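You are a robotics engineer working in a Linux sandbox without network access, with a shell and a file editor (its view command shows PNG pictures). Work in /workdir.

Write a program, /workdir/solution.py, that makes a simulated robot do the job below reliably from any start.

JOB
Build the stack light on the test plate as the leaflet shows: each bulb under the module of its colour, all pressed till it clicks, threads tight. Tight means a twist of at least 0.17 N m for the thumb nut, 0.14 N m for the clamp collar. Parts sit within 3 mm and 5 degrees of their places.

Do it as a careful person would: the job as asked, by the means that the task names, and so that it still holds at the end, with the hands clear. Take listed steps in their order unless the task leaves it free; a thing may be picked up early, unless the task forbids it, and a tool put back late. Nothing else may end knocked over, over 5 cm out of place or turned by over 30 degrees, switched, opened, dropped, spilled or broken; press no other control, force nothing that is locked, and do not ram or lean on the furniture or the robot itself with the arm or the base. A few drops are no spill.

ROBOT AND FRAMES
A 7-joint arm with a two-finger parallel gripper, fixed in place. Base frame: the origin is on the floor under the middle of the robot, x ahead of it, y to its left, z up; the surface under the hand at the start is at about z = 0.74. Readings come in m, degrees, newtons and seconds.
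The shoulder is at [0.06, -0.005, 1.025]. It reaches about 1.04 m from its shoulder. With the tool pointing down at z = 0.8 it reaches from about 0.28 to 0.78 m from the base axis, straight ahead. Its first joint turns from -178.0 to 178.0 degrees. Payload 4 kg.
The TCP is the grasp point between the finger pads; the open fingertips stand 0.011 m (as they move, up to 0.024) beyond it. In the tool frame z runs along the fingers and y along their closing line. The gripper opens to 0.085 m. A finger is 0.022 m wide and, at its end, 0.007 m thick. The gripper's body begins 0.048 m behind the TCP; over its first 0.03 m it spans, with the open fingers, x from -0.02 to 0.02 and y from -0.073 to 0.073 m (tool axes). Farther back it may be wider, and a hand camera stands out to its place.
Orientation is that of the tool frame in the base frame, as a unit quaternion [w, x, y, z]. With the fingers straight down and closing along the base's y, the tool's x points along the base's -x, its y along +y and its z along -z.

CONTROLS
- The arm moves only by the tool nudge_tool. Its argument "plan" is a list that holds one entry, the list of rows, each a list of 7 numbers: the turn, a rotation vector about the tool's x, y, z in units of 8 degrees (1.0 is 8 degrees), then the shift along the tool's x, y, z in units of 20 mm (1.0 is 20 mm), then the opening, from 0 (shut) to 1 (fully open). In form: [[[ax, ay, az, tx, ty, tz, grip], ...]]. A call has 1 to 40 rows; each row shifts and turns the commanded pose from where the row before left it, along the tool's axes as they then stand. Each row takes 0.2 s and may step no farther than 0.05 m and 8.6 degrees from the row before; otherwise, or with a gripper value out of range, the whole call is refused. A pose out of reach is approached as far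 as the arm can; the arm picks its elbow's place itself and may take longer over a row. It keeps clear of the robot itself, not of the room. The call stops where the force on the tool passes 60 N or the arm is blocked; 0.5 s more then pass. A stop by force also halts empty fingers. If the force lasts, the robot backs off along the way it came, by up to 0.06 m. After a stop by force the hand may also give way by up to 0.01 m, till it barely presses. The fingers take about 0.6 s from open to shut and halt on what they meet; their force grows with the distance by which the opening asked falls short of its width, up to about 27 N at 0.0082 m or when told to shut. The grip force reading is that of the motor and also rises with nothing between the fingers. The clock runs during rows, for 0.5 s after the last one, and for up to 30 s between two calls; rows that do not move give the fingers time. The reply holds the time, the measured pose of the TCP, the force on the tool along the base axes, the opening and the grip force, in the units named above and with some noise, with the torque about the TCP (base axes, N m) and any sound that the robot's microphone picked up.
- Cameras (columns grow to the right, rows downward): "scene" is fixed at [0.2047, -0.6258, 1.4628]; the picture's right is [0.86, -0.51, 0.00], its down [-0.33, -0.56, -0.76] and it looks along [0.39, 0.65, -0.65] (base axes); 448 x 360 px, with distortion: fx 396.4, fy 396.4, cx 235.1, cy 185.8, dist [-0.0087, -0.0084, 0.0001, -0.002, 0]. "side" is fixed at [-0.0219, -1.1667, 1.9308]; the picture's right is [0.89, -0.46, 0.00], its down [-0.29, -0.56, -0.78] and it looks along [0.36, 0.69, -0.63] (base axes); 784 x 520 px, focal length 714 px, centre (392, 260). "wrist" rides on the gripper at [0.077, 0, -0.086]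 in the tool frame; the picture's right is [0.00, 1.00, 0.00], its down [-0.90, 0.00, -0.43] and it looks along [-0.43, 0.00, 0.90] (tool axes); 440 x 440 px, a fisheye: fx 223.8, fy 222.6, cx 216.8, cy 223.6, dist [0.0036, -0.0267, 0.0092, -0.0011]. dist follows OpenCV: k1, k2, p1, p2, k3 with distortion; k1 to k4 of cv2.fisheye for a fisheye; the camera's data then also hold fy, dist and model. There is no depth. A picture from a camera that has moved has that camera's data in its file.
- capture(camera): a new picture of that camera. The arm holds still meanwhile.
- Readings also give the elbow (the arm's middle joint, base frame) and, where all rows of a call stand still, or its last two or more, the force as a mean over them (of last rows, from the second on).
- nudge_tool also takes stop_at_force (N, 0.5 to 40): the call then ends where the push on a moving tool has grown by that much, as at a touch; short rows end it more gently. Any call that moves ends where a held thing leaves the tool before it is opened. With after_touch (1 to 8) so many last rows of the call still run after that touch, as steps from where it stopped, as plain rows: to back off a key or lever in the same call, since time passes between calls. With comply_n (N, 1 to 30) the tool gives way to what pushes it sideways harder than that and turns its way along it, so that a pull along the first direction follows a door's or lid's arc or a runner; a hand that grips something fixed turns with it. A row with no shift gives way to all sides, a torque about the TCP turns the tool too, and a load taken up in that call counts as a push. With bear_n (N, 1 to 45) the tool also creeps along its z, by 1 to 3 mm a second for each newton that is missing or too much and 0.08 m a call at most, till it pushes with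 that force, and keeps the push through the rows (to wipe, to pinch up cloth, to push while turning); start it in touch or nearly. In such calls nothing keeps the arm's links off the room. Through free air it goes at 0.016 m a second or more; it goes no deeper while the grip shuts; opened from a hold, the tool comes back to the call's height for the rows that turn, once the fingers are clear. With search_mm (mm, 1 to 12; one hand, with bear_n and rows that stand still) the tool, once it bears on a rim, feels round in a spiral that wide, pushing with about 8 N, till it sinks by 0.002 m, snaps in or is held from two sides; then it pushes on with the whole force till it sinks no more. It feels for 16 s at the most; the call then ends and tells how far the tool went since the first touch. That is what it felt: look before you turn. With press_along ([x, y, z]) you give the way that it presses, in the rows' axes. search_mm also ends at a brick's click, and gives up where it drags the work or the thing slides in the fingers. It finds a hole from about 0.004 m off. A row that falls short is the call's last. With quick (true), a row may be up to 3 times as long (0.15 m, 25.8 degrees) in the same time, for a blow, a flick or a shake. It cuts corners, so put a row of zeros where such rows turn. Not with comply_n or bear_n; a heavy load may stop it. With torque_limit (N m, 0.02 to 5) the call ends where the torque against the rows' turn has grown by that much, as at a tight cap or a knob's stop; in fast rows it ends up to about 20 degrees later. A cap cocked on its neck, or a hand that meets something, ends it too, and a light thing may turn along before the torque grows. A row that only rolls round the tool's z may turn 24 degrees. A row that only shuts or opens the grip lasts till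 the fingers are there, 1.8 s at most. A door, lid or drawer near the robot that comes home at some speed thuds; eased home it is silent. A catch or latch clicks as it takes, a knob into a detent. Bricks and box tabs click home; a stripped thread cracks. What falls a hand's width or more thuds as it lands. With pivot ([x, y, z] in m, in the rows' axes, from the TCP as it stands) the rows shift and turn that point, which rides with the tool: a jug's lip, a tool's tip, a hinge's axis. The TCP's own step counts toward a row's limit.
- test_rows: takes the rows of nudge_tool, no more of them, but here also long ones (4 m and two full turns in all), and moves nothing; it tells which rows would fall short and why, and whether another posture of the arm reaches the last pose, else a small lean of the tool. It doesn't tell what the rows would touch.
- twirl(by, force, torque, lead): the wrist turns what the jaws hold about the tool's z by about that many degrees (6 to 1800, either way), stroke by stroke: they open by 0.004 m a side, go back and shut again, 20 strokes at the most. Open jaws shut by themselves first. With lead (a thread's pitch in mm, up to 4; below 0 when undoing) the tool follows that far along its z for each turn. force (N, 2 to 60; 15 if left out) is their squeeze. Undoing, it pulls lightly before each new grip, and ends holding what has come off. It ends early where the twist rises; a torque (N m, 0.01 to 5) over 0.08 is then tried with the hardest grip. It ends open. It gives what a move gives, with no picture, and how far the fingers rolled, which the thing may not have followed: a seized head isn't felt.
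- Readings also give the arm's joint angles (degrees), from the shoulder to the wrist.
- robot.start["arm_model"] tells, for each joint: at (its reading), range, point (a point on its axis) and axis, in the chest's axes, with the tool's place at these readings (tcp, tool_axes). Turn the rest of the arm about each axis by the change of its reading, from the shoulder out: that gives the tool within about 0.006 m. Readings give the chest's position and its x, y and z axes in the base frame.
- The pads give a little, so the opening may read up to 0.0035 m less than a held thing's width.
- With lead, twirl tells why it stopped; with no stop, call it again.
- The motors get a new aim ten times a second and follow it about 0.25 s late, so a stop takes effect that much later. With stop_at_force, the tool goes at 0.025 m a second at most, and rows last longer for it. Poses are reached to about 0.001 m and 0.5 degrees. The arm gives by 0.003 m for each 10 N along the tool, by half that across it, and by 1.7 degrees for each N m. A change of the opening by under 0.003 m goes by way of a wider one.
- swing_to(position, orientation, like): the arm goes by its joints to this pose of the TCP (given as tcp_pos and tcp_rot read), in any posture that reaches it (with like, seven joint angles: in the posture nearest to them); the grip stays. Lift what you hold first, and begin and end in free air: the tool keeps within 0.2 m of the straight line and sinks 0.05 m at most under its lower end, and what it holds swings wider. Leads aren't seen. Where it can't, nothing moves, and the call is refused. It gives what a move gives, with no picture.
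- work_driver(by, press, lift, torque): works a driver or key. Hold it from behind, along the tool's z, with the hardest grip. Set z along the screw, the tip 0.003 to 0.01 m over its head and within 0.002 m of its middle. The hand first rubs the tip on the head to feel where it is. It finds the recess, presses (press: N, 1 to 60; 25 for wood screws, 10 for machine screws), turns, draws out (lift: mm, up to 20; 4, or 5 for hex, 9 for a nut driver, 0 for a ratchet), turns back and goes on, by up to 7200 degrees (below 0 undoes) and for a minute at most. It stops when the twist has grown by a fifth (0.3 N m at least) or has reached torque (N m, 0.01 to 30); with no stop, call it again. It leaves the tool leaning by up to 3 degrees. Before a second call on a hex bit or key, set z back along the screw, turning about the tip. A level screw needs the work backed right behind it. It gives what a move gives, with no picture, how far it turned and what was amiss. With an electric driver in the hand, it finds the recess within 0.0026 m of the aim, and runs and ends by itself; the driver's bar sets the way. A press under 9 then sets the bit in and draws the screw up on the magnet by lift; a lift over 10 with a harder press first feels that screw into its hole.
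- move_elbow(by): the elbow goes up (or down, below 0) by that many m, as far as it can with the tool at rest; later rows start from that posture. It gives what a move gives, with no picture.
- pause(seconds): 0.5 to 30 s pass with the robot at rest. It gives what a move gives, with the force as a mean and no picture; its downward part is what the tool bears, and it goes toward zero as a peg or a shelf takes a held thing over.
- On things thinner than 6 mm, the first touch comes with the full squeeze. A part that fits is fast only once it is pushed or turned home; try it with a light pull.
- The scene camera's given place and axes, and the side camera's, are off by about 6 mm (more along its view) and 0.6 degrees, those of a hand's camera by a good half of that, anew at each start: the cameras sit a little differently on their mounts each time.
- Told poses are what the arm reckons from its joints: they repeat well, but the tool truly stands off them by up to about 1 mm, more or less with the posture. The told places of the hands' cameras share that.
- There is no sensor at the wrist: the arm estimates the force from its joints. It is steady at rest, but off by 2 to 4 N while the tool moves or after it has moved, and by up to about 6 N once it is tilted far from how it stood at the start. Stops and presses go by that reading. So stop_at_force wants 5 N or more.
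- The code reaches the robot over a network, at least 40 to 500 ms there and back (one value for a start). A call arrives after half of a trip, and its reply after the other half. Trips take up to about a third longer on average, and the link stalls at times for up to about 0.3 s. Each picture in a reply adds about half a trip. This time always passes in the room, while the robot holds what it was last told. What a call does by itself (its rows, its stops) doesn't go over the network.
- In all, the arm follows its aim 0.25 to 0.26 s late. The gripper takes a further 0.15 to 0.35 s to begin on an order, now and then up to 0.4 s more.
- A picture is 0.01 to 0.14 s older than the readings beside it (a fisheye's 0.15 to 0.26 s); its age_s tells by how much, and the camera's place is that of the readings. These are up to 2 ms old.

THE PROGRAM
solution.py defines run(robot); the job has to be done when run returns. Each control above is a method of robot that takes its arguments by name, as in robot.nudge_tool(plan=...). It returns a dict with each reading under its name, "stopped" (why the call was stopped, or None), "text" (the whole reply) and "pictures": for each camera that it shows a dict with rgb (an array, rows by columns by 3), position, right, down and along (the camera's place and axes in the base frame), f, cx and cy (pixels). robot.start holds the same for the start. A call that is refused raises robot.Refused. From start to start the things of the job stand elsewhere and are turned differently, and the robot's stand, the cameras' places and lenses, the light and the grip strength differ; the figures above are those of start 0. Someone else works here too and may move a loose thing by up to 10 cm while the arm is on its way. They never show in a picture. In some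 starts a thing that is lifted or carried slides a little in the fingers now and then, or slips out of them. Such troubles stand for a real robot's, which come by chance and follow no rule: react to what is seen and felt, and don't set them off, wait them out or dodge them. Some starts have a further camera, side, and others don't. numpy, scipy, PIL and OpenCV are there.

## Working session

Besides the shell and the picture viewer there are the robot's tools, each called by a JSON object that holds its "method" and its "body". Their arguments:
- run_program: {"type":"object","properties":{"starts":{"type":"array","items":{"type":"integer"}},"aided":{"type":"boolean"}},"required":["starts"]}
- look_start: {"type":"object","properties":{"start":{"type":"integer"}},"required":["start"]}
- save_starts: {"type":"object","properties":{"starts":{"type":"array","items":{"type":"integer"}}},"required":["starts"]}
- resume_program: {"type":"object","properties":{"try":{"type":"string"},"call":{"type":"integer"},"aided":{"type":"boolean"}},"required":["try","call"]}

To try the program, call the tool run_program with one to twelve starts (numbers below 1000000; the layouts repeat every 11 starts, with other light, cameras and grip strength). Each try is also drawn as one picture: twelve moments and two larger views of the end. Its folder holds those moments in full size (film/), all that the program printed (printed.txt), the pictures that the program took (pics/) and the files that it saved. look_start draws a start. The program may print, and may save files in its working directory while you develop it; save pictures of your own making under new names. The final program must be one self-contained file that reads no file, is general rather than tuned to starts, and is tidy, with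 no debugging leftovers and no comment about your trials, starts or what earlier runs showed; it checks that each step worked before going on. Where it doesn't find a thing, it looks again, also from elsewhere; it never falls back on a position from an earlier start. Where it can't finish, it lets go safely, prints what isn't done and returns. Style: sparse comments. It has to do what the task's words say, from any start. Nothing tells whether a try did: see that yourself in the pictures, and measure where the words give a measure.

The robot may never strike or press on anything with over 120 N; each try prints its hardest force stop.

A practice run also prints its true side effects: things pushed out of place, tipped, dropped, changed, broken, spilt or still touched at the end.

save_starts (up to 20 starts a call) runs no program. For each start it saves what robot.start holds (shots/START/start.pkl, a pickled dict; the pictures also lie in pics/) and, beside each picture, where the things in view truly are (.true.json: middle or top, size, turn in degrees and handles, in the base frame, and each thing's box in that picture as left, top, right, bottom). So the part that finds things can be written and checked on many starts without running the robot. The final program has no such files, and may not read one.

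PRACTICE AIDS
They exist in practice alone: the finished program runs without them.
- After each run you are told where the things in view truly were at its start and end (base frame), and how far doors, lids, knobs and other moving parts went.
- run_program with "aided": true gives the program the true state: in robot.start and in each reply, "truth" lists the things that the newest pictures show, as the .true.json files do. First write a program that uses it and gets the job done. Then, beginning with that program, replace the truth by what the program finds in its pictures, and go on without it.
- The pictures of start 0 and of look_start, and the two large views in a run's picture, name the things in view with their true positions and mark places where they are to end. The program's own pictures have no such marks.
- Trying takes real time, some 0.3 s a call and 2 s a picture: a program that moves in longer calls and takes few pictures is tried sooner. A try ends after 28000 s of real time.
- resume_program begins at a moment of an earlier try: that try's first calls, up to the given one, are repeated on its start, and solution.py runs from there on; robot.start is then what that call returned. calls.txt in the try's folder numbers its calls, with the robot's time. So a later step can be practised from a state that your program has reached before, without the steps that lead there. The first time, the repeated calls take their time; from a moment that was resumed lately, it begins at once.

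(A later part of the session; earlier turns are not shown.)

View /workdir/v/a.png

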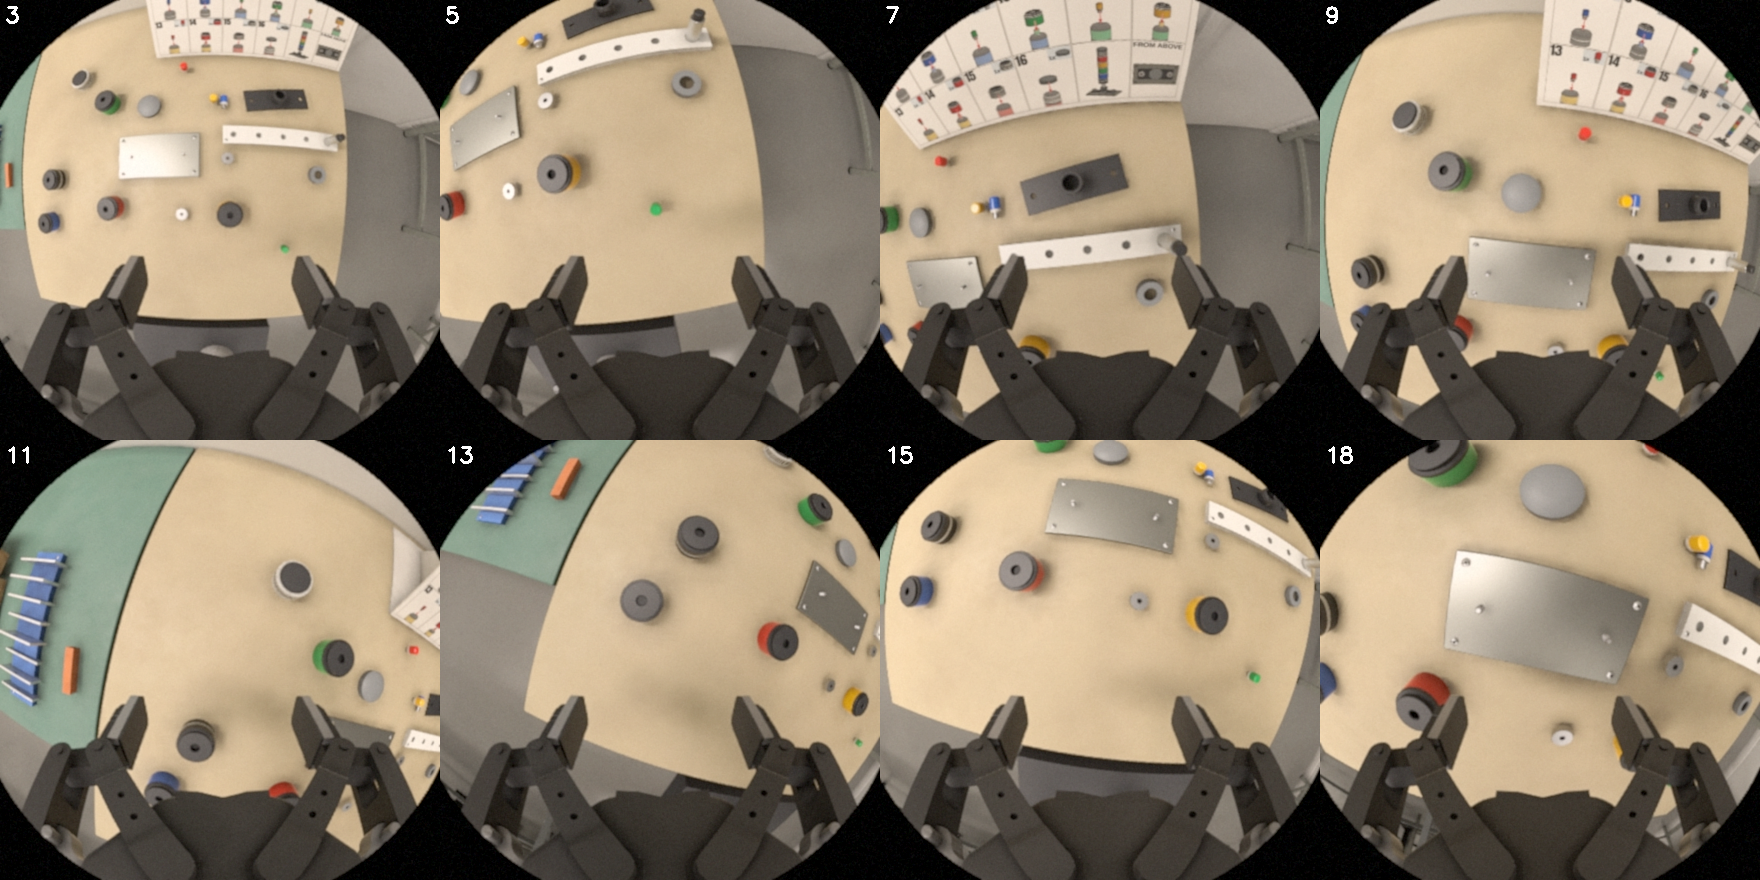

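View /workdir/start0/pics/000_scene.png

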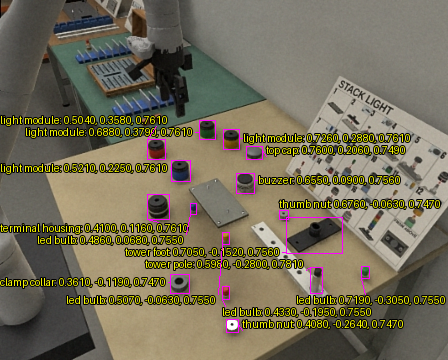

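{"method": "run_program", "body": {"starts": [0,5,6,7,8,9,10,12], "aided": true}}

```text
start 0: the program ran to its end; ended at 167 s after 129 calls; force stops 0; side effects: none; picture: runs/007_start0/film.png
truly, at the start (base frame, m): tower foot middle [0.705, -0.152, 0.756], turned -178.0 degrees; thumb nut middle [0.408, -0.264, 0.747], turned 65.0 degrees; thumb nut middle [0.676, -0.063, 0.747], turned 4.0 degrees; tower pole middle [0.598, -0.28, 0.781], turned -90.0 degrees; clamp collar middle [0.361, -0.119, 0.747], turned -130.0 degrees; terminal housing middle [0.41, 0.116, 0.761], turned -143.0 degrees; led bulb middle [0.486, 0.068, 0.755], turned 5.0 degrees; light module middle [0.521, 0.225, 0.761], turned -83.0 degrees; led bulb middle [0.719, -0.305, 0.755], turned 50.0 degrees; light module middle [0.688, 0.379, 0.761], turned 61.0 degrees; led bulb middle [0.507, -0.063, 0.755], turned -126.0 degrees; light module middle [0.726, 0.288, 0.761], turned 160.0 degrees; led bulb middle [0.433, -0.195, 0.755], turned 63.0 degrees; light module middle [0.504, 0.358, 0.761], turned -150.0 degrees; buzzer middle [0.655, 0.09, 0.756], turned 78.0 degrees; top cap middle [0.76, 0.206, 0.749], turned 167.0 degrees
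truly, at the end (base frame, m): tower foot middle [0.705, -0.152, 0.756], turned -178.0 degrees; thumb nut middle [0.408, -0.264, 0.747], turned 65.0 degrees; thumb nut middle [0.676, -0.063, 0.747], turned 4.0 degrees; tower pole middle [0.598, -0.28, 0.781], turned -90.0 degrees; clamp collar middle [0.361, -0.119, 0.747], turned -131.0 degrees; terminal housing middle [0.41, 0.116, 0.761], turned -143.0 degrees; led bulb middle [0.486, 0.068, 0.755], turned 5.0 degrees; light module middle [0.521, 0.225, 0.761], turned -83.0 degrees; led bulb middle [0.719, -0.305, 0.755], turned 50.0 degrees; light module middle [0.688, 0.379, 0.761], turned 61.0 degrees; led bulb middle [0.508, -0.064, 0.755], turned -126.0 degrees; light module middle [0.726, 0.288, 0.761], turned 160.0 degrees; led bulb middle [0.433, -0.195, 0.755], turned 63.0 degrees; light module middle [0.504, 0.358, 0.761], turned -150.0 degrees; buzzer middle [0.655, 0.089, 0.756], turned 78.0 degrees; top cap middle [0.76, 0.206, 0.749], turned 167.0 degrees
k t=72 w=0.0381 None None (array([-1.1, -0.3, 69.2]), 0, -90.0) 47
tower pole down t=73 w=0.0381 None None (array([-0.3, -0.1, 27.8]), 0, -90.0) 49
tower pole shut t=75 w=0.0181 None None (array([-0.3, -0. , 28. ]), 1, -90.0) 51
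tower pole lift t=77 w=0.0181 None None (array([-0.1,  0.2, 27.9]), 1, -90.0) 53
tower pole carry t=80 w=0.0181 None None (array([ 0.9,  0.7, 27.9]), 1, -90.0) 55
tower pole back t=83 w=0.0181 None None (array([-0.2,  1. , 28.2]), 0, -91.0) 57
led bulb look t=93 w=0.0348 None None (array([-0.5,  0.1, 51.3]), 0, -126.0) 64
led bulb down t=94 w=0.0348 None None (array([-0.6, -0.5, 24.7]), 0, -126.0) 66
led bulb shut t=96 w=0.0148 None None (array([-0.6,  0.9, 24.9]), 1, -126.0) 68
led bulb lift t=98 w=0.0148 None None (array([-0.5,  0.7, 24.8]), 1, -126.0) 70
led bulb carry t=100 w=0.0148 None None (array([-1.1,  0.7, 24.9]), 0, -126.0) 72
led bulb back t=102 w=0.0148 None None (array([-0.8,  0.7, 24.6]), 1, -126.0) 74
clamp collar look t=112 w=0.0588 None None (array([ 0.1, -0.9, 42.9]), 0, -130.0) 81
clamp collar down t=114 w=0.0588 None None (array([-0.8,  0.4, 18.9]), 0, -130.0) 83
clamp collar shut t=115 w=0.0381 None None (array([-0.4,  0.3, 17.8]), 0, -130.0) 85
clamp collar lift t=117 w=0.0381 None None (array([-0.5,  0.2, 17.7]), 0, -130.0) 87
clamp collar carry t=120 w=0.0381 None None (array([-0.5,  0.3, 17.8]), 0, -131.0) 89
clamp collar back t=122 w=0.0381 None None (array([ 0.4,  0.7, 17.9]), 0, -130.0) 91
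terminal housing look t=132 w=0.0699 None None (array([ 0. ,  1.4, 54. ]), 0, -143.0) 98
terminal housing down t=134 w=0.0699 None None (array([ 0.6,  0.4, 13.2]), 0, -143.0) 100
terminal housing shut t=136 w=0.0500 None None (array([ 0.4,  0.4, 13.5]), 0, -143.0) 102
terminal housing lift t=138 w=0.0500 None None (array([-0.6,  0.8, 13.9]), 0, -143.0) 104
terminal housing carry t=140 w=0.0500 None None (array([ 0.3,  0.8, 13.8]), 0, -143.0) 106
terminal housing back t=142 w=0.0500 None None (array([-0.3,  0.8, 13.2]), 0, -143.0) 108
buzzer look t=151 w=0.0699 None None (array([-0.8,  0.1, 49.7]), 0, 78.0) 115
buzzer down t=153 w=0.0699 None None (array([-0. ,  0.3, 13.5]), 0, 78.0) 117
buzzer shut t=155 w=0.0496 None None (array([-0.1,  0.4, 13.8]), 0, 78.0) 119
buzzer lift t=157 w=0.0496 None None (array([ 0.1,  0.6, 13.7]), 0, 78.0) 121
buzzer carry t=159 w=0.0496 None None (array([ 0. ,  0.8, 14.2]), 0, 77.0) 123
buzzer back t=160 w=0.0496 None None (array([-0.3,  0.1, 13.1]), 0, 78.0) 125
real 221.45129680633545

start 5: the program ran to its end; ended at 157 s after 129 calls; force stops 0; side effects: none; picture: runs/007_start5/film.png
truly, at the start (base frame, m): tower foot middle [0.697, -0.054, 0.756], turned 134.0 degrees; thumb nut middle [0.428, 0.261, 0.747], turned 71.0 degrees; thumb nut middle [0.408, 0.086, 0.747], turned -50.0 degrees; tower pole middle [0.598, -0.18, 0.781], turned -90.0 degrees; clamp collar middle [0.522, -0.204, 0.747], turned 171.0 degrees; terminal housing middle [0.515, 0.362, 0.761], turned 44.0 degrees; led bulb middle [0.713, 0.134, 0.755], turned 146.0 degrees; light module middle [0.537, 0.52, 0.761], turned -80.0 degrees; led bulb middle [0.659, 0.367, 0.755], turned 47.0 degrees; light module middle [0.323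, 0.27, 0.761], turned -165.0 degrees; led bulb middle [0.346, 0.001, 0.755], turned -26.0 degrees; light module middle [0.425, 0.403, 0.761], turned -47.0 degrees; led bulb middle [0.433, -0.109, 0.755], turned 116.0 degrees; light module middle [0.318, 0.424, 0.761], turned 67.0 degrees; buzzer middle [0.657, 0.216, 0.756], turned 40.0 degrees; top cap middle [0.723, 0.348, 0.749], turned -109.0 degrees
truly, at the end (base frame, m): tower foot middle [0.697, -0.055, 0.756], turned 134.0 degrees; thumb nut middle [0.428, 0.261, 0.747], turned 73.0 degrees; thumb nut middle [0.408, 0.086, 0.747], turned -50.0 degrees; tower pole middle [0.599, -0.179, 0.781], turned -90.0 degrees; clamp collar middle [0.521, -0.203, 0.747], turned 171.0 degrees; terminal housing middle [0.515, 0.362, 0.761], turned 43.0 degrees; led bulb middle [0.713, 0.134, 0.755], turned 146.0 degrees; light module middle [0.537, 0.52, 0.761], turned -80.0 degrees; led bulb middle [0.659, 0.367, 0.755], turned 47.0 degrees; light module middle [0.323, 0.27, 0.761], turned -165.0 degrees; led bulb middle [0.346, 0.001, 0.755], turned -26.0 degrees; light module middle [0.425, 0.403, 0.761], turned -47.0 degrees; led bulb middle [0.433, -0.109, 0.755], turned 116.0 degrees; light module middle [0.318, 0.424, 0.761], turned 67.0 degrees; buzzer middle [0.676, 0.152, 0.756], turned 39.0 degrees; top cap middle [0.723, 0.348, 0.749], turned -109.0 degrees
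0) 40
tower foot look t=68 w=0.0479 None None (array([-0.2,  0.3, 52.3]), 0, 134.0) 47
tower foot down t=69 w=0.0479 None None (array([ 0. , -0.1, 17.7]), 0, 134.0) 49
tower foot shut t=70 w=0.0273 None None (array([-0.3, -0.2, 18.3]), 0, 134.0) 51
tower foot lift t=72 w=0.0273 None None (array([ 0.1, -0.5, 19. ]), 0, 133.0) 53
tower foot carry t=75 w=0.0273 None None (array([-0.6, -0.2, 18.1]), 0, 134.0) 55
tower foot back t=77 w=0.0273 None None (array([ 0.2, -0.1, 18.2]), 0, 134.0) 57
terminal housing look t=87 w=0.0703 None None (array([ 0.6,  0.3, 53.9]), 0, 44.0) 64
terminal housing down t=88 w=0.0703 None None (array([-0. , -0.3, 13.8]), 0, 44.0) 66
terminal housing shut t=90 w=0.0493 None None (array([-0.8,  0.7, 14.1]), 0, 43.0) 68
terminal housing lift t=92 w=0.0493 None None (array([ 0.1,  0.1, 14.5]), 0, 43.0) 70
terminal housing carry t=94 w=0.0493 None None (array([-0.6,  0.3, 13.9]), 0, 43.0) 72
terminal housing back t=96 w=0.0493 None None (array([-0. , -0.1, 14.3]), 0, 43.0) 74
tower pole look t=106 w=0.0385 None None (array([-0.1, -1.3, 70. ]), 0, -90.0) 81
tower pole down t=107 w=0.0385 None None (array([ 0.4,  0.6, 27.1]), 0, -90.0) 83
tower pole shut t=108 w=0.0178 None None (array([ 0.4, -0.5, 27.2]), 1, -90.0) 85
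tower pole lift t=110 w=0.0178 None None (array([ 0.4, -0.7, 27.4]), 1, -90.0) 87
tower pole carry t=112 w=0.0178 None None (array([ 0.7,  0.5, 27.6]), 0, -90.0) 89
tower pole back t=116 w=0.0178 None None (array([ 0.5, -0. , 26.9]), 1, -90.0) 91
led bulb look t=125 w=0.0357 None None (array([-0.1, -0.6, 51.3]), 0, -26.0) 98
led bulb down t=126 w=0.0357 None None (array([-0.3,  0.1, 24.3]), 0, -26.0) 100
led bulb shut t=128 w=0.0147 None None (array([-0.2,  0.2, 24.3]), 0, -27.0) 102
led bulb lift t=129 w=0.0147 None None (array([ 0.8, -0.1, 24.1]), 0, -26.0) 104
led bulb carry t=131 w=0.0147 None None (array([ 0.4,  0.6, 24.5]), 1, -26.0) 106
led bulb back t=134 w=0.0147 None None (array([-0. ,  0.1, 24.7]), 1, -26.0) 108
thumb nut look t=143 w=0.0444 None None (array([-0.2,  0.2, 43.5]), 0, 71.0) 115
thumb nut down t=144 w=0.0444 None None (array([ 0.4, -0.9, 20.9]), 0, 71.0) 117
thumb nut shut t=146 w=0.0234 None None (array([ 0.2,  0.1, 20.1]), 1, 73.0) 119
thumb nut lift t=148 w=0.0234 None None (array([ 0.2,  0.3, 21.2]), 1, 73.0) 121
thumb nut carry t=150 w=0.0234 None None (array([-0.1, -0.1, 20.8]), 1, 73.0) 123
thumb nut back t=152 w=0.0234 None None (array([ 0.9, -0. , 20.5]), 1, 73.0) 125
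real 219.71635365486145

start 6: the program ran to its end; ended at 191 s after 129 calls; force stops 0; side effects: none; picture: runs/007_start6/film.png
truly, at the start (base frame, m): tower foot middle [0.799, 0.261, 0.756], turned 31.0 degrees; thumb nut middle [0.731, 0.15, 0.747], turned -25.0 degrees; thumb nut middle [0.516, -0.105, 0.747], turned -73.0 degrees; tower pole middle [0.598, -0.18, 0.781], turned -90.0 degrees; clamp collar middle [0.561, 0.001, 0.747], turned 35.0 degrees; terminal housing middle [0.48, 0.039, 0.761], turned 107.0 degrees; led bulb middle [0.667, 0.044, 0.755], turned -163.0 degrees; light module middle [0.409, 0.404, 0.761], turned -57.0 degrees; led bulb middle [0.628, -0.107, 0.755], turned -32.0 degrees; light module middle [0.732, 0.369, 0.761], turned 130.0 degrees; led bulb middle [0.68, -0.023, 0.755], turned 118.0 degrees; light module middle [0.568, 0.316, 0.761], turned 99.0 degrees; led bulb middle [0.444, 0.274, 0.755], turned -22.0 degrees; light module middle [0.569, 0.465, 0.761], turned 114.0 degrees; buzzer middle [0.413, 0.188, 0.756], turned -113.0 degrees; top cap middle [0.629, 0.186, 0.749], turned 32.0 degrees
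truly, at the end (base frame, m): tower foot middle [0.799, 0.261, 0.756], turned 31.0 degrees; thumb nut middle [0.731, 0.15, 0.747], turned -25.0 degrees; thumb nut middle [0.516, -0.105, 0.747], turned -73.0 degrees; tower pole middle [0.597, -0.181, 0.781], turned -90.0 degrees; clamp collar middle [0.561, 0.001, 0.747], turned 35.0 degrees; terminal housing middle [0.48, 0.039, 0.761], turned 107.0 degrees; led bulb middle [0.667, 0.044, 0.755], turned -163.0 degrees; light module middle [0.409, 0.402, 0.761], turned -57.0 degrees; led bulb middle [0.628, -0.107, 0.755], turned -32.0 degrees; light module middle [0.732, 0.369, 0.761], turned 130.0 degrees; led bulb middle [0.68, -0.023, 0.755], turned 118.0 degrees; light module middle [0.568, 0.316, 0.761], turned 99.0 degrees; led bulb middle [0.444, 0.272, 0.755], turned -22.0 degrees; light module middle [0.569, 0.465, 0.761], turned 114.0 degrees; buzzer middle [0.412, 0.186, 0.756], turned -112.0 degrees; top cap middle [0.628, 0.184, 0.749], turned 31.0 degrees
3, 13.9]), 1, -57.0) 40
buzzer look t=81 w=0.0700 None None (array([ 0.6, -0.3, 49.2]), 0, -113.0) 47
buzzer down t=83 w=0.0700 None None (array([-0.6,  0.1, 13. ]), 0, -113.0) 49
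buzzer shut t=86 w=0.0493 None None (array([-0.3,  1.2, 12.7]), 0, -113.0) 51
buzzer lift t=88 w=0.0493 None None (array([ 0.1,  1.2, 13.3]), 1, -113.0) 53
buzzer carry t=91 w=0.0493 None None (array([ 0.2,  0.9, 13.4]), 0, -113.0) 55
buzzer back t=93 w=0.0493 None None (array([-0.1,  1.8, 12.8]), 0, -113.0) 57
top cap look t=103 w=0.0700 None None (array([ 0.1, -0.4, 42.3]), 0, 32.0) 64
top cap down t=105 w=0.0700 None None (array([-0. ,  0.1, 15.2]), 0, 32.0) 66
top cap shut t=108 w=0.0500 None None (array([-0. ,  1.1, 15.2]), 0, 31.0) 68
top cap lift t=110 w=0.0500 None None (array([ 0.2,  0.9, 15.2]), 0, 31.0) 70
top cap carry t=112 w=0.0500 None None (array([ 1.1,  1.2, 15.8]), 0, 31.0) 72
top cap back t=115 w=0.0500 None None (array([-0.5,  1.3, 15.7]), 0, 31.0) 74
terminal housing look t=125 w=0.0707 None None (array([-0.7,  0.2, 53.4]), 0, 107.0) 81
terminal housing down t=127 w=0.0707 None None (array([ 0.6,  0.8, 13.8]), 0, 107.0) 83
terminal housing shut t=129 w=0.0500 None None (array([-0.3, -0.5, 14.3]), 0, 107.0) 85
terminal housing lift t=132 w=0.0500 None None (array([ 0.4,  0.7, 15.3]), 0, 107.0) 87
terminal housing carry t=134 w=0.0500 None None (array([ 1.4,  0.9, 14.3]), 0, 107.0) 89
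terminal housing back t=137 w=0.0500 None None (array([ 1.1, -0.1, 15.1]), 0, 107.0) 91
led bulb look t=148 w=0.0347 None None (array([-0.3, -1.2, 51.4]), 0, -22.0) 98
led bulb down t=149 w=0.0347 None None (array([-0.5,  0.5, 24.9]), 0, -22.0) 100
led bulb shut t=152 w=0.0147 None None (array([-0.6,  1.4, 24.9]), 0, -22.0) 102
led bulb lift t=154 w=0.0147 None None (array([-0.5,  1.3, 25. ]), 1, -22.0) 104
led bulb carry t=156 w=0.0147 None None (array([ 0.2,  1. , 25.6]), 1, -22.0) 106
led bulb back t=159 w=0.0147 None None (array([ 0.2,  1.5, 24.9]), 1, -22.0) 108
tower pole look t=170 w=0.0385 None None (array([ 0.2, -0. , 70.3]), 0, -90.0) 115
tower pole down t=172 w=0.0385 None None (array([ 0.4,  0.9, 26.5]), 0, -90.0) 117
tower pole shut t=174 w=0.0178 None None (array([ 0.1, -0.1, 27. ]), 0, -90.0) 119
tower pole lift t=177 w=0.0178 None None (array([ 0.8,  0.5, 27.3]), 1, -90.0) 121
tower pole carry t=180 w=0.0178 None None (array([ 0.8,  2.2, 27. ]), 1, -90.0) 123
tower pole back t=184 w=0.0178 None None (array([ 0.4, -0.2, 27.2]), 0, -90.0) 125
real 236.11239743232727

start 7: the program ran to its end; ended at 149 s after 129 calls; force stops 0; side effects: none; picture: runs/007_start7/film.png
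truly, at the start (base frame, m): tower foot middle [0.737, 0.274, 0.756], turned 102.0 degrees; thumb nut middle [0.375, 0.085, 0.747], turned -12.0 degrees; thumb nut middle [0.686, 0.049, 0.747], turned 167.0 degrees; tower pole middle [0.598, -0.23, 0.781], turned -90.0 degrees; clamp collar middle [0.45, -0.064, 0.747], turned 12.0 degrees; terminal housing middle [0.479, 0.16, 0.761], turned 2.0 degrees; led bulb middle [0.535, -0.119, 0.755], turned -142.0 degrees; light module middle [0.552, 0.272, 0.761], turned -33.0 degrees; led bulb middle [0.507, -0.029, 0.755], turned 53.0 degrees; light module middle [0.427, 0.271, 0.761], turned 47.0 degrees; led bulb middle [0.473, -0.115, 0.755], turned 175.0 degrees; light module middle [0.598, 0.46, 0.761], turned 176.0 degrees; led bulb middle [0.42, 0.017, 0.755], turned 178.0 degrees; light module middle [0.394, 0.358, 0.761], turned 40.0 degrees; buzzer middle [0.673, 0.118, 0.756], turned -68.0 degrees; top cap middle [0.753, 0.412, 0.749], turned -118.0 degrees
truly, at the end (base frame, m): tower foot middle [0.737, 0.274, 0.756], turned 102.0 degrees; thumb nut middle [0.375, 0.085, 0.747], turned -12.0 degrees; thumb nut middle [0.684, 0.05, 0.747], turned 167.0 degrees; tower pole middle [0.598, -0.231, 0.781], turned -90.0 degrees; clamp collar middle [0.45, -0.063, 0.747], turned 12.0 degrees; terminal housing middle [0.478, 0.159, 0.761], turned 2.0 degrees; led bulb middle [0.535, -0.119, 0.755], turned -142.0 degrees; light module middle [0.552, 0.272, 0.761], turned -33.0 degrees; led bulb middle [0.507, -0.029, 0.755], turned 53.0 degrees; light module middle [0.428, 0.271, 0.761], turned 47.0 degrees; led bulb middle [0.472, -0.115, 0.755], turned 175.0 degrees; light module middle [0.598, 0.46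, 0.761], turned 176.0 degrees; led bulb middle [0.42, 0.017, 0.755], turned 178.0 degrees; light module middle [0.394, 0.358, 0.761], turned 40.0 degrees; buzzer middle [0.673, 0.118, 0.756], turned -68.0 degrees; top cap middle [0.753, 0.412, 0.749], turned -118.0 degrees
 t=64 w=0.0704 None None (array([ 0.3,  0.5, 53.6]), 0, 47.0) 47
light module down t=65 w=0.0704 None None (array([ 0.2,  0. , 13.9]), 0, 47.0) 49
light module shut t=67 w=0.0492 None None (array([ 0.3,  0.2, 14.3]), 0, 47.0) 51
light module lift t=68 w=0.0492 None None (array([ 0.6,  0.3, 14. ]), 0, 47.0) 53
light module carry t=70 w=0.0492 None None (array([ 0.1,  0.6, 14.5]), 0, 47.0) 55
light module back t=72 w=0.0492 None None (array([ 0.2,  0.6, 14.5]), 1, 47.0) 57
clamp collar look t=82 w=0.0580 None None (array([-0.6,  0.1, 42.7]), 0, 12.0) 64
clamp collar down t=83 w=0.0580 None None (array([ 0.6, -0.2, 19.2]), 0, 12.0) 66
clamp collar shut t=85 w=0.0376 None None (array([ 0.8, -0.2, 18.2]), 0, 12.0) 68
clamp collar lift t=86 w=0.0376 None None (array([ 0.6, -0.3, 18.7]), 0, 12.0) 70
clamp collar carry t=88 w=0.0376 None None (array([ 0.4,  0.4, 19.1]), 0, 12.0) 72
clamp collar back t=90 w=0.0376 None None (array([ 1.1, -0.7, 18.7]), 0, 12.0) 74
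thumb nut look t=101 w=0.0444 None None (array([ 0. , -0.8, 44.2]), 0, 167.0) 81
thumb nut down t=102 w=0.0444 None None (array([-0.2,  0.1, 20.6]), 0, 167.0) 83
thumb nut shut t=104 w=0.0240 None None (array([-0.4, -0. , 20.6]), 0, 167.0) 85
thumb nut lift t=105 w=0.0240 None None (array([-0.3,  0.3, 20.8]), 0, 167.0) 87
thumb nut carry t=107 w=0.0240 None None (array([-0.5,  0.8, 21.1]), 0, 167.0) 89
thumb nut back t=108 w=0.0240 None None (array([-1.2,  0.3, 20.3]), 0, 167.0) 91
terminal housing look t=117 w=0.0708 None None (array([ 0.5,  0.4, 54.1]), 0, 2.0) 98
terminal housing down t=118 w=0.0708 None None (array([-0.2,  0.4, 14.2]), 0, 2.0) 100
terminal housing shut t=120 w=0.0500 None None (array([-0.1,  0.4, 14.2]), 0, 2.0) 102
terminal housing lift t=122 w=0.0500 None None (array([-0.7,  0.1, 14.5]), 0, 2.0) 104
terminal housing carry t=123 w=0.0500 None None (array([-0.6,  0.4, 13.8]), 0, 2.0) 106
terminal housing back t=125 w=0.0500 None None (array([-0.8, -0.1, 13.8]), 0, 2.0) 108
tower pole look t=135 w=0.0376 None None (array([ 0.9, -0.4, 69.2]), 0, -90.0) 115
tower pole down t=136 w=0.0376 None None (array([-0.3,  0.3, 27.7]), 0, -90.0) 117
tower pole shut t=138 w=0.0180 None None (array([-0.2,  0.4, 27.7]), 0, -90.0) 119
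tower pole lift t=139 w=0.0180 None None (array([ 0.1, -0.1, 27.3]), 0, -89.0) 121
tower pole carry t=142 w=0.0180 None None (array([ 0.5,  0. , 27.4]), 0, -90.0) 123
tower pole back t=144 w=0.0180 None None (array([-0.1,  0. , 27.9]), 0, -90.0) 125
real 201.8924913406372

start 8: the program ran to its end; ended at 192 s after 129 calls; force stops 0; side effects: none; picture: runs/007_start8/film.png
truly, at the start (base frame, m): tower foot middle [0.667, 0.07, 0.756], turned 19.0 degrees; thumb nut middle [0.373, -0.377, 0.747], turned -58.0 degrees; thumb nut middle [0.628, -0.228, 0.747], turned 0.0 degrees; tower pole middle [0.598, -0.48, 0.781], turned -90.0 degrees; clamp collar middle [0.681, -0.377, 0.747], turned -29.0 degrees; terminal housing middle [0.431, -0.21, 0.761], turned 124.0 degrees; led bulb middle [0.64, -0.175, 0.755], turned 109.0 degrees; light module middle [0.504, 0.162, 0.761], turned -33.0 degrees; led bulb middle [0.721, -0.199, 0.755], turned 2.0 degrees; light module middle [0.72, -0.131, 0.761], turned 98.0 degrees; led bulb middle [0.666, -0.098, 0.755], turned 102.0 degrees; light module middle [0.682, -0.033, 0.761], turned -84.0 degrees; led bulb middle [0.744, -0.298, 0.755], turned -33.0 degrees; light module middle [0.602, 0.191, 0.761], turned 144.0 degrees; buzzer middle [0.483, 0.045, 0.756], turned -125.0 degrees; top cap middle [0.791, 0.118, 0.749], turned 91.0 degrees
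truly, at the end (base frame, m): tower foot middle [0.666, 0.07, 0.756], turned 20.0 degrees; thumb nut middle [0.372, -0.377, 0.747], turned -58.0 degrees; thumb nut middle [0.628, -0.228, 0.747], turned 0.0 degrees; tower pole middle [0.598, -0.48, 0.781], turned -90.0 degrees; clamp collar middle [0.681, -0.377, 0.747], turned -29.0 degrees; terminal housing middle [0.431, -0.21, 0.761], turned 125.0 degrees; led bulb middle [0.64, -0.175, 0.755], turned 109.0 degrees; light module middle [0.504, 0.162, 0.761], turned -33.0 degrees; led bulb middle [0.721, -0.199, 0.755], turned 2.0 degrees; light module middle [0.72, -0.131, 0.761], turned 98.0 degrees; led bulb middle [0.666, -0.098, 0.755], turned 102.0 degrees; light module middle [0.682, -0.033, 0.761], turned -84.0 degrees; led bulb middle [0.744, -0.298, 0.755], turned -33.0 degrees; light module middle [0.602, 0.191, 0.761], turned 144.0 degrees; buzzer middle [0.483, 0.045, 0.756], turned -126.0 degrees; top cap middle [0.791, 0.118, 0.749], turned 91.0 degrees
 look t=78 w=0.0710 None None (array([ 0.5, -0. , 54.2]), 0, -84.0) 47
light module down t=80 w=0.0710 None None (array([ 0.1, -0.1, 14.1]), 0, -84.0) 49
light module shut t=82 w=0.0491 None None (array([-0.1,  0.3, 13.8]), 0, -84.0) 51
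light module lift t=84 w=0.0491 None None (array([-0.4,  0.3, 13.7]), 0, -84.0) 53
light module carry t=87 w=0.0491 None None (array([ 0.4,  0.3, 14.4]), 0, -84.0) 55
light module back t=90 w=0.0491 None None (array([-0.1, -0. , 13.9]), 0, -83.0) 57
thumb nut look t=102 w=0.0445 None None (array([ 0. ,  0.8, 42.9]), 0, -58.0) 64
thumb nut down t=104 w=0.0445 None None (array([-0.2, -0.3, 21. ]), 0, -58.0) 66
thumb nut shut t=106 w=0.0238 None None (array([-0.1, -0.2, 21. ]), 0, -57.0) 68
thumb nut lift t=108 w=0.0238 None None (array([-0.3, -0.7, 21.5]), 0, -58.0) 70
thumb nut carry t=111 w=0.0238 None None (array([-0.2, -0.5, 20.9]), 0, -58.0) 72
thumb nut back t=115 w=0.0238 None None (array([-0.7, -0.6, 20.6]), 0, -57.0) 74
tower foot look t=126 w=0.0480 None None (array([ 0.1,  0. , 53.1]), 0, 19.0) 81
tower foot down t=128 w=0.0480 None None (array([-0.4,  0.6, 18. ]), 0, 19.0) 83
tower foot shut t=131 w=0.0273 None None (array([-0.4,  0.5, 18.4]), 0, 20.0) 85
tower foot lift t=133 w=0.0273 None None (array([ 0.3, -0.1, 18.8]), 0, 20.0) 87
tower foot carry t=136 w=0.0273 None None (array([-0.8,  0.5, 18.9]), 0, 20.0) 89
tower foot back t=138 w=0.0273 None None (array([-1. ,  0.2, 18.9]), 0, 20.0) 91
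terminal housing look t=150 w=0.0706 None None (array([ 0.4,  0.2, 53.8]), 0, 124.0) 98
terminal housing down t=151 w=0.0706 None None (array([ 0. ,  0.3, 14.2]), 0, 124.0) 100
terminal housing shut t=154 w=0.0499 None None (array([-0.1,  0.1, 14.5]), 0, 125.0) 102
terminal housing lift t=156 w=0.0499 None None (array([-0.2, -0.1, 14.8]), 0, 124.0) 104
terminal housing carry t=158 w=0.0499 None None (array([-0.1, -0.1, 14.4]), 1, 125.0) 106
terminal housing back t=161 w=0.0499 None None (array([ 0.2, -0.5, 14.5]), 0, 125.0) 108
buzzer look t=172 w=0.0698 None None (array([ 0.3, -0.2, 48.6]), 0, -125.0) 115
buzzer down t=175 w=0.0698 None None (array([-0.9,  0.1, 13.1]), 0, -125.0) 117
buzzer shut t=177 w=0.0488 None None (array([-0.5, -0.4, 12.9]), 0, -125.0) 119
buzzer lift t=180 w=0.0488 None None (array([-0.1, -0.6, 12.7]), 0, -125.0) 121
buzzer carry t=182 w=0.0488 None None (array([-0.7, -0.1, 12.8]), 0, -126.0) 123
buzzer back t=185 w=0.0488 None None (array([-0.2,  0.1, 13.3]), 0, -126.0) 125
real 233.44093227386475

start 9: the program ran to its end; ended at 163 s after 129 calls; force stops 0; side effects: none; picture: runs/007_start9/film.png
truly, at the start (base frame, m): tower foot middle [0.667, 0.137, 0.756], turned -98.0 degrees; thumb nut middle [0.676, 0.036, 0.747], turned 81.0 degrees; thumb nut middle [0.507, -0.005, 0.747], turned 40.0 degrees; tower pole middle [0.598, -0.18, 0.781], turned -90.0 degrees; clamp collar middle [0.677, -0.104, 0.747], turned -162.0 degrees; terminal housing middle [0.488, 0.521, 0.761], turned 126.0 degrees; led bulb middle [0.735, 0.162, 0.755], turned 56.0 degrees; light module middle [0.656, 0.458, 0.761], turned -68.0 degrees; led bulb middle [0.748, -0.044, 0.755], turned 62.0 degrees; light module middle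 [0.638, 0.36, 0.761], turned -163.0 degrees; led bulb middle [0.756, 0.003, 0.755], turned 153.0 degrees; light module middle [0.427, 0.382, 0.761], turned 163.0 degrees; led bulb middle [0.697, 0.269, 0.755], turned -117.0 degrees; light module middle [0.374, 0.223, 0.761], turned 29.0 degrees; buzzer middle [0.445, 0.125, 0.756], turned -178.0 degrees; top cap middle [0.783, 0.351, 0.749], turned 103.0 degrees
truly, at the end (base frame, m): tower foot middle [0.667, 0.137, 0.756], turned -97.0 degrees; thumb nut middle [0.676, 0.037, 0.747], turned 82.0 degrees; thumb nut middle [0.507, -0.005, 0.747], turned 40.0 degrees; tower pole middle [0.597, -0.18, 0.781], turned -90.0 degrees; clamp collar middle [0.676, -0.103, 0.747], turned -162.0 degrees; terminal housing middle [0.489, 0.521, 0.761], turned 125.0 degrees; led bulb middle [0.735, 0.162, 0.755], turned 56.0 degrees; light module middle [0.656, 0.458, 0.761], turned -68.0 degrees; led bulb middle [0.748, -0.044, 0.755], turned 62.0 degrees; light module middle [0.638, 0.36, 0.761], turned -163.0 degrees; led bulb middle [0.756, 0.003, 0.755], turned 153.0 degrees; light module middle [0.427, 0.382, 0.761], turned 163.0 degrees; led bulb middle [0.697, 0.269, 0.755], turned -117.0 degrees; light module middle [0.374, 0.223, 0.761], turned 29.0 degrees; buzzer middle [0.445, 0.125, 0.756], turned -178.0 degrees; top cap middle [0.783, 0.351, 0.749], turned 103.0 degrees
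 0.3, -1.2, 68.8]), 0, -90.0) 47
tower pole down t=71 w=0.0380 None None (array([-0.9,  0.6, 28.2]), 0, -90.0) 49
tower pole shut t=72 w=0.0180 None None (array([-0.8, -0.4, 28.3]), 1, -90.0) 51
tower pole lift t=74 w=0.0180 None None (array([-0.5, -0.5, 28.7]), 1, -90.0) 53
tower pole carry t=77 w=0.0180 None None (array([-0.9, -0.6, 28.3]), 1, -90.0) 55
tower pole back t=80 w=0.0180 None None (array([-1. , -0.6, 27.8]), 1, -90.0) 57
clamp collar look t=90 w=0.0588 None None (array([ 0.8,  0.5, 42.1]), 0, -162.0) 64
clamp collar down t=91 w=0.0588 None None (array([-0.3,  0. , 18.7]), 0, -162.0) 66
clamp collar shut t=93 w=0.0372 None None (array([-0.2,  0.1, 17.8]), 0, -162.0) 68
clamp collar lift t=94 w=0.0372 None None (array([-0.7, -0.5, 19.2]), 0, -162.0) 70
clamp collar carry t=97 w=0.0368 None None (array([-0.8, -0.7, 18.1]), 0, -162.0) 72
clamp collar back t=100 w=0.0368 None None (array([-1.2,  0.1, 18.1]), 0, -162.0) 74
tower foot look t=111 w=0.0484 None None (array([ 0.3,  0.8, 52. ]), 0, -98.0) 81
tower foot down t=112 w=0.0484 None None (array([ 0. , -0.1, 18.5]), 0, -98.0) 83
tower foot shut t=114 w=0.0280 None None (array([-0.2, -0.1, 19. ]), 0, -98.0) 85
tower foot lift t=116 w=0.0280 None None (array([-0.3, -0.1, 19.5]), 1, -98.0) 87
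tower foot carry t=117 w=0.0280 None None (array([ 0.1,  0.4, 19.6]), 0, -98.0) 89
tower foot back t=119 w=0.0280 None None (array([ 0.2, -0.6, 19.8]), 0, -98.0) 91
terminal housing look t=128 w=0.0700 None None (array([-0.9, -0.5, 53.8]), 0, 126.0) 98
terminal housing down t=130 w=0.0700 None None (array([-0.2,  0.2, 13.9]), 0, 126.0) 100
terminal housing shut t=132 w=0.0500 None None (array([-0.2,  0.2, 14. ]), 0, 126.0) 102
terminal housing lift t=133 w=0.0500 None None (array([ 0.2, -0.1, 14. ]), 0, 125.0) 104
terminal housing carry t=136 w=0.0500 None None (array([-0.1,  0.1, 14.5]), 0, 125.0) 106
terminal housing back t=139 w=0.0500 None None (array([ 0.3, -0.4, 14. ]), 1, 126.0) 108
light module look t=149 w=0.0700 None None (array([ 0.3,  0.3, 53.5]), 0, 29.0) 115
light module down t=150 w=0.0700 None None (array([-0.7,  0.8, 14.6]), 0, 29.0) 117
light module shut t=152 w=0.0496 None None (array([-0.4, -0.4, 14.3]), 0, 29.0) 119
light module lift t=153 w=0.0496 None None (array([ 0.5, -0.2, 14.4]), 0, 28.0) 121
light module carry t=156 w=0.0496 None None (array([-0.1, -0.5, 14.2]), 1, 29.0) 123
light module back t=158 w=0.0496 None None (array([-0.1,  0.3, 14.5]), 0, 28.0) 125
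real 218.2637176513672

start 10: the program ran to its end; ended at 149 s after 112 calls; force stops 0; side effects: none; picture: runs/007_start10/film.png
truly, at the start (base frame, m): tower foot middle [0.751, 0.035, 0.756], turned 32.0 degrees; thumb nut middle [0.501, 0.179, 0.747], turned 84.0 degrees; thumb nut middle [0.575, -0.036, 0.747], turned -142.0 degrees; tower pole middle [0.648, -0.18, 0.781], turned -90.0 degrees; clamp collar middle [0.435, -0.041, 0.747], turned 170.0 degrees; terminal housing middle [0.735, 0.243, 0.761], turned -76.0 degrees; led bulb middle [0.766, 0.149, 0.755], turned 91.0 degrees; light module middle [0.485, 0.292, 0.761], turned -37.0 degrees; led bulb middle [0.68, 0.184, 0.755], turned -27.0 degrees; light module middle [0.631, 0.485, 0.761], turned 163.0 degrees; led bulb middle [0.48, -0.174, 0.755], turned -123.0 degrees; light module middle [0.631, 0.329, 0.761], turned 66.0 degrees; led bulb middle [0.623, 0.078, 0.755], turned 92.0 degrees; light module middle [0.532, 0.485, 0.761], turned 75.0 degrees; buzzer middle [0.838, 0.26, 0.756], turned 0.0 degrees; top cap middle [0.718, 0.425, 0.749], turned -41.0 degrees
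truly, at the end (base frame, m): tower foot middle [0.751, 0.035, 0.756], turned 32.0 degrees; thumb nut middle [0.501, 0.178, 0.747], turned 83.0 degrees; thumb nut middle [0.575, -0.036, 0.747], turned -142.0 degrees; tower pole middle [0.648, -0.179, 0.781], turned -90.0 degrees; clamp collar middle [0.435, -0.041, 0.747], turned 171.0 degrees; terminal housing middle [0.735, 0.243, 0.761], turned -76.0 degrees; led bulb middle [0.766, 0.149, 0.755], turned 91.0 degrees; light module middle [0.487, 0.292, 0.761], turned -39.0 degrees; led bulb middle [0.68, 0.184, 0.755], turned -27.0 degrees; light module middle [0.631, 0.485, 0.761], turned 163.0 degrees; led bulb middle [0.48, -0.175, 0.755], turned -122.0 degrees; light module middle [0.631, 0.329, 0.761], turned 66.0 degrees; led bulb middle [0.623, 0.078, 0.755], turned 92.0 degrees; light module middle [0.532, 0.485, 0.761], turned 75.0 degrees; buzzer middle [0.838, 0.26, 0.756], turned 0.0 degrees; top cap middle [0.718, 0.425, 0.749], turned -41.0 degrees
0.1, 70.9, 140.8]
led bulb look t=50 w=0.0355 None None (array([-0.4, -1. , 51.2]), 0, -123.0) 30
led bulb down t=52 w=0.0355 None None (array([ 0.1,  0.4, 24.4]), 0, -123.0) 32
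led bulb shut t=53 w=0.0147 None None (array([-1. ,  0.1, 24.8]), 0, -122.0) 34
led bulb lift t=55 w=0.0147 None None (array([-1. ,  0.5, 24.7]), 0, -123.0) 36
led bulb carry t=58 w=0.0147 None None (array([-0.4,  0.7, 24.6]), 1, -122.0) 38
led bulb back t=62 w=0.0147 None None (array([-0.6, -0.1, 24.2]), 0, -122.0) 40
thumb nut look t=71 w=0.0445 None None (array([ 0.2, -0.3, 42.9]), 0, 84.0) 47
thumb nut down t=72 w=0.0445 None None (array([ 0.2,  0.1, 21.6]), 0, 84.0) 49
thumb nut shut t=74 w=0.0232 None None (array([ 0.1,  0.1, 21.7]), 0, 83.0) 51
thumb nut lift t=76 w=0.0232 None None (array([ 0.1, -0.4, 22. ]), 0, 83.0) 53
thumb nut carry t=78 w=0.0232 None None (array([ 0.3, -0.4, 21.7]), 1, 83.0) 55
thumb nut back t=80 w=0.0232 None None (array([ 1.3,  0.1, 21.7]), 0, 84.0) 57
light module look t=90 w=0.0705 None None (array([-0. ,  0.5, 54.1]), 0, -37.0) 64
light module down t=91 w=0.0705 None None (array([ 0.4,  0.1, 13.4]), 0, -37.0) 66
light module shut t=93 w=0.0488 None None (array([ 0.3, -0.3, 13.7]), 0, -37.0) 68
light module lift t=95 w=0.0488 None None (array([ 0.9,  0.5, 14.1]), 0, -37.0) 70
light module carry t=97 w=0.0488 None None (array([ 1.2, -0.2, 13.4]), 0, -36.0) 72
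light module back t=99 w=0.0488 None None (array([ 0.8, -0.2, 13.9]), 0, -37.0) 74
tower pole look t=109 w=0.0375 None None (array([ 0. ,  0.5, 69.8]), 0, -90.0) 81
tower pole down t=111 w=0.0375 None None (array([ 0.7,  0.5, 26.8]), 0, -90.0) 83
tower pole shut t=112 w=0.0180 None None (array([ 0.3,  0.3, 27.3]), 0, -90.0) 85
tower pole lift t=114 w=0.0180 None None (array([ 0.9,  0.4, 27.4]), 0, -90.0) 87
tower pole carry t=118 w=0.0180 None None (array([ 0.8,  0.4, 27.4]), 0, -90.0) 89
tower pole back t=121 w=0.0180 None None (array([ 0.2,  0.4, 27.1]), 1, -90.0) 91
clamp collar look t=131 w=0.0585 None None (array([-0.6,  0.4, 43.6]), 0, 170.0) 98
clamp collar down t=132 w=0.0585 None None (array([ 0.3,  0.4, 19. ]), 0, 170.0) 100
clamp collar shut t=135 w=0.0380 None None (array([ 0.1,  0.4, 18.2]), 0, 170.0) 102
clamp collar lift t=137 w=0.0380 None None (array([-0.1, -0.2, 18.8]), 0, 171.0) 104
clamp collar carry t=140 w=0.0380 None None (array([ 0. , -0.1, 18.2]), 1, 170.0) 106
clamp collar back t=143 w=0.0380 None None (array([ 0.4,  0.2, 18.9]), 0, 171.0) 108
real 199.52153301239014

start 12: the program ran to its end; ended at 193 s after 129 calls; force stops 0; side effects: none; picture: runs/007_start12/film.png
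truly, at the start (base frame, m): tower foot middle [0.684, -0.121, 0.756], turned 98.0 degrees; thumb nut middle [0.55, -0.019, 0.747], turned 63.0 degrees; thumb nut middle [0.44, 0.07, 0.747], turned -96.0 degrees; tower pole middle [0.598, -0.23, 0.781], turned -90.0 degrees; clamp collar middle [0.525, -0.206, 0.747], turned -8.0 degrees; terminal housing middle [0.525, 0.38, 0.761], turned 84.0 degrees; led bulb middle [0.668, -0.011, 0.747], turned 90.0 degrees; light module middle [0.423, 0.407, 0.761], turned -61.0 degrees; led bulb middle [0.371, -0.138, 0.755], turned -142.0 degrees; light module middle [0.684, 0.235, 0.761], turned -118.0 degrees; led bulb middle [0.671, 0.009, 0.755], turned -144.0 degrees; light module middle [0.442, -0.023, 0.761], turned 138.0 degrees; led bulb middle [0.75, 0.07, 0.755], turned 56.0 degrees; light module middle [0.454, 0.221, 0.761], turned 100.0 degrees; buzzer middle [0.766, 0.321, 0.756], turned 24.0 degrees; top cap middle [0.666, 0.142, 0.749], turned -178.0 degrees
truly, at the end (base frame, m): tower foot middle [0.684, -0.121, 0.756], turned 99.0 degrees; thumb nut middle [0.55, -0.019, 0.747], turned 63.0 degrees; thumb nut middle [0.439, 0.07, 0.747], turned -96.0 degrees; tower pole middle [0.598, -0.231, 0.781], turned -90.0 degrees; clamp collar middle [0.525, -0.206, 0.747], turned -8.0 degrees; terminal housing middle [0.524, 0.38, 0.761], turned 84.0 degrees; led bulb middle [0.668, -0.011, 0.747], turned 90.0 degrees; light module middle [0.423, 0.407, 0.761], turned -61.0 degrees; led bulb middle [0.371, -0.138, 0.755], turned -142.0 degrees; light module middle [0.684, 0.235, 0.761], turned -118.0 degrees; led bulb middle [0.671, 0.009, 0.755], turned -143.0 degrees; light module middle [0.442,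 -0.023, 0.761], turned 137.0 degrees; led bulb middle [0.75, 0.07, 0.755], turned 56.0 degrees; light module middle [0.454, 0.221, 0.761], turned 100.0 degrees; buzzer middle [0.766, 0.321, 0.756], turned 24.0 degrees; top cap middle [0.666, 0.142, 0.749], turned -178.0 degrees
 0, 84.0) 40
light module look t=82 w=0.0700 None None (array([ 0.9,  0.3, 53.6]), 0, 138.0) 47
light module down t=84 w=0.0700 None None (array([-0.4, -0.2, 13.9]), 0, 138.0) 49
light module shut t=86 w=0.0491 None None (array([-0.4, -0.4, 14.1]), 0, 138.0) 51
light module lift t=88 w=0.0491 None None (array([-0.2,  0.1, 13.7]), 0, 137.0) 53
light module carry t=91 w=0.0491 None None (array([-0.2,  0.3, 14.1]), 0, 137.0) 55
light module back t=93 w=0.0491 None None (array([-0.1,  1. , 13.8]), 0, 137.0) 57
led bulb look t=104 w=0.0352 None None (array([ 0.1, -0.1, 51.3]), 0, -144.0) 64
led bulb down t=106 w=0.0352 None None (array([ 0.1, -1. , 24.6]), 0, -144.0) 66
led bulb shut t=108 w=0.0148 None None (array([ 0.3, -0.1, 25.1]), 1, -143.0) 68
led bulb lift t=110 w=0.0148 None None (array([-0.4,  0.1, 25.2]), 1, -143.0) 70
led bulb carry t=113 w=0.0148 None None (array([-0.9,  0.7, 25.4]), 1, -143.0) 72
led bulb back t=116 w=0.0148 None None (array([-0.3,  0.4, 24.7]), 1, -143.0) 74
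tower foot look t=128 w=0.0485 None None (array([ 0.1, -0.1, 51.8]), 0, 98.0) 81
tower foot down t=130 w=0.0485 None None (array([ 0.2,  0.8, 19.3]), 0, 98.0) 83
tower foot shut t=132 w=0.0281 None None (array([-0.9,  0.7, 19.5]), 0, 98.0) 85
tower foot lift t=135 w=0.0281 None None (array([-0.4,  0.9, 19.2]), 0, 99.0) 87
tower foot carry t=138 w=0.0281 None None (array([ 0.5,  0.6, 18.9]), 1, 99.0) 89
tower foot back t=141 w=0.0281 None None (array([-0.2,  0.2, 19.9]), 0, 98.0) 91
thumb nut look t=151 w=0.0435 None None (array([-0.5,  0.6, 42.8]), 0, -96.0) 98
thumb nut down t=153 w=0.0435 None None (array([ 0.6, -0.4, 21.2]), 0, -96.0) 100
thumb nut shut t=155 w=0.0240 None None (array([ 0. , -0.4, 21.5]), 0, -96.0) 102
thumb nut lift t=158 w=0.0240 None None (array([-0.4,  0.2, 21.6]), 0, -96.0) 104
thumb nut carry t=160 w=0.0240 None None (array([-0.6,  0.3, 22.2]), 0, -96.0) 106
thumb nut back t=162 w=0.0240 None None (array([-0.7,  0.5, 21.4]), 1, -97.0) 108
tower pole look t=173 w=0.0376 None None (array([-0.3, -1. , 70.8]), 0, -90.0) 115
tower pole down t=175 w=0.0376 None None (array([-0.1,  0.6, 27.6]), 0, -90.0) 117
tower pole shut t=177 w=0.0180 None None (array([-0. ,  0.4, 27.7]), 0, -90.0) 119
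tower pole lift t=179 w=0.0180 None None (array([ 0.4,  0.3, 27.9]), 0, -90.0) 121
tower pole carry t=183 w=0.0180 None None (array([-0. ,  1. , 27.9]), 0, -89.0) 123
tower pole back t=186 w=0.0180 None None (array([ 0.6,  0.4, 27. ]), 1, -90.0) 125
real 237.5724174976349
```

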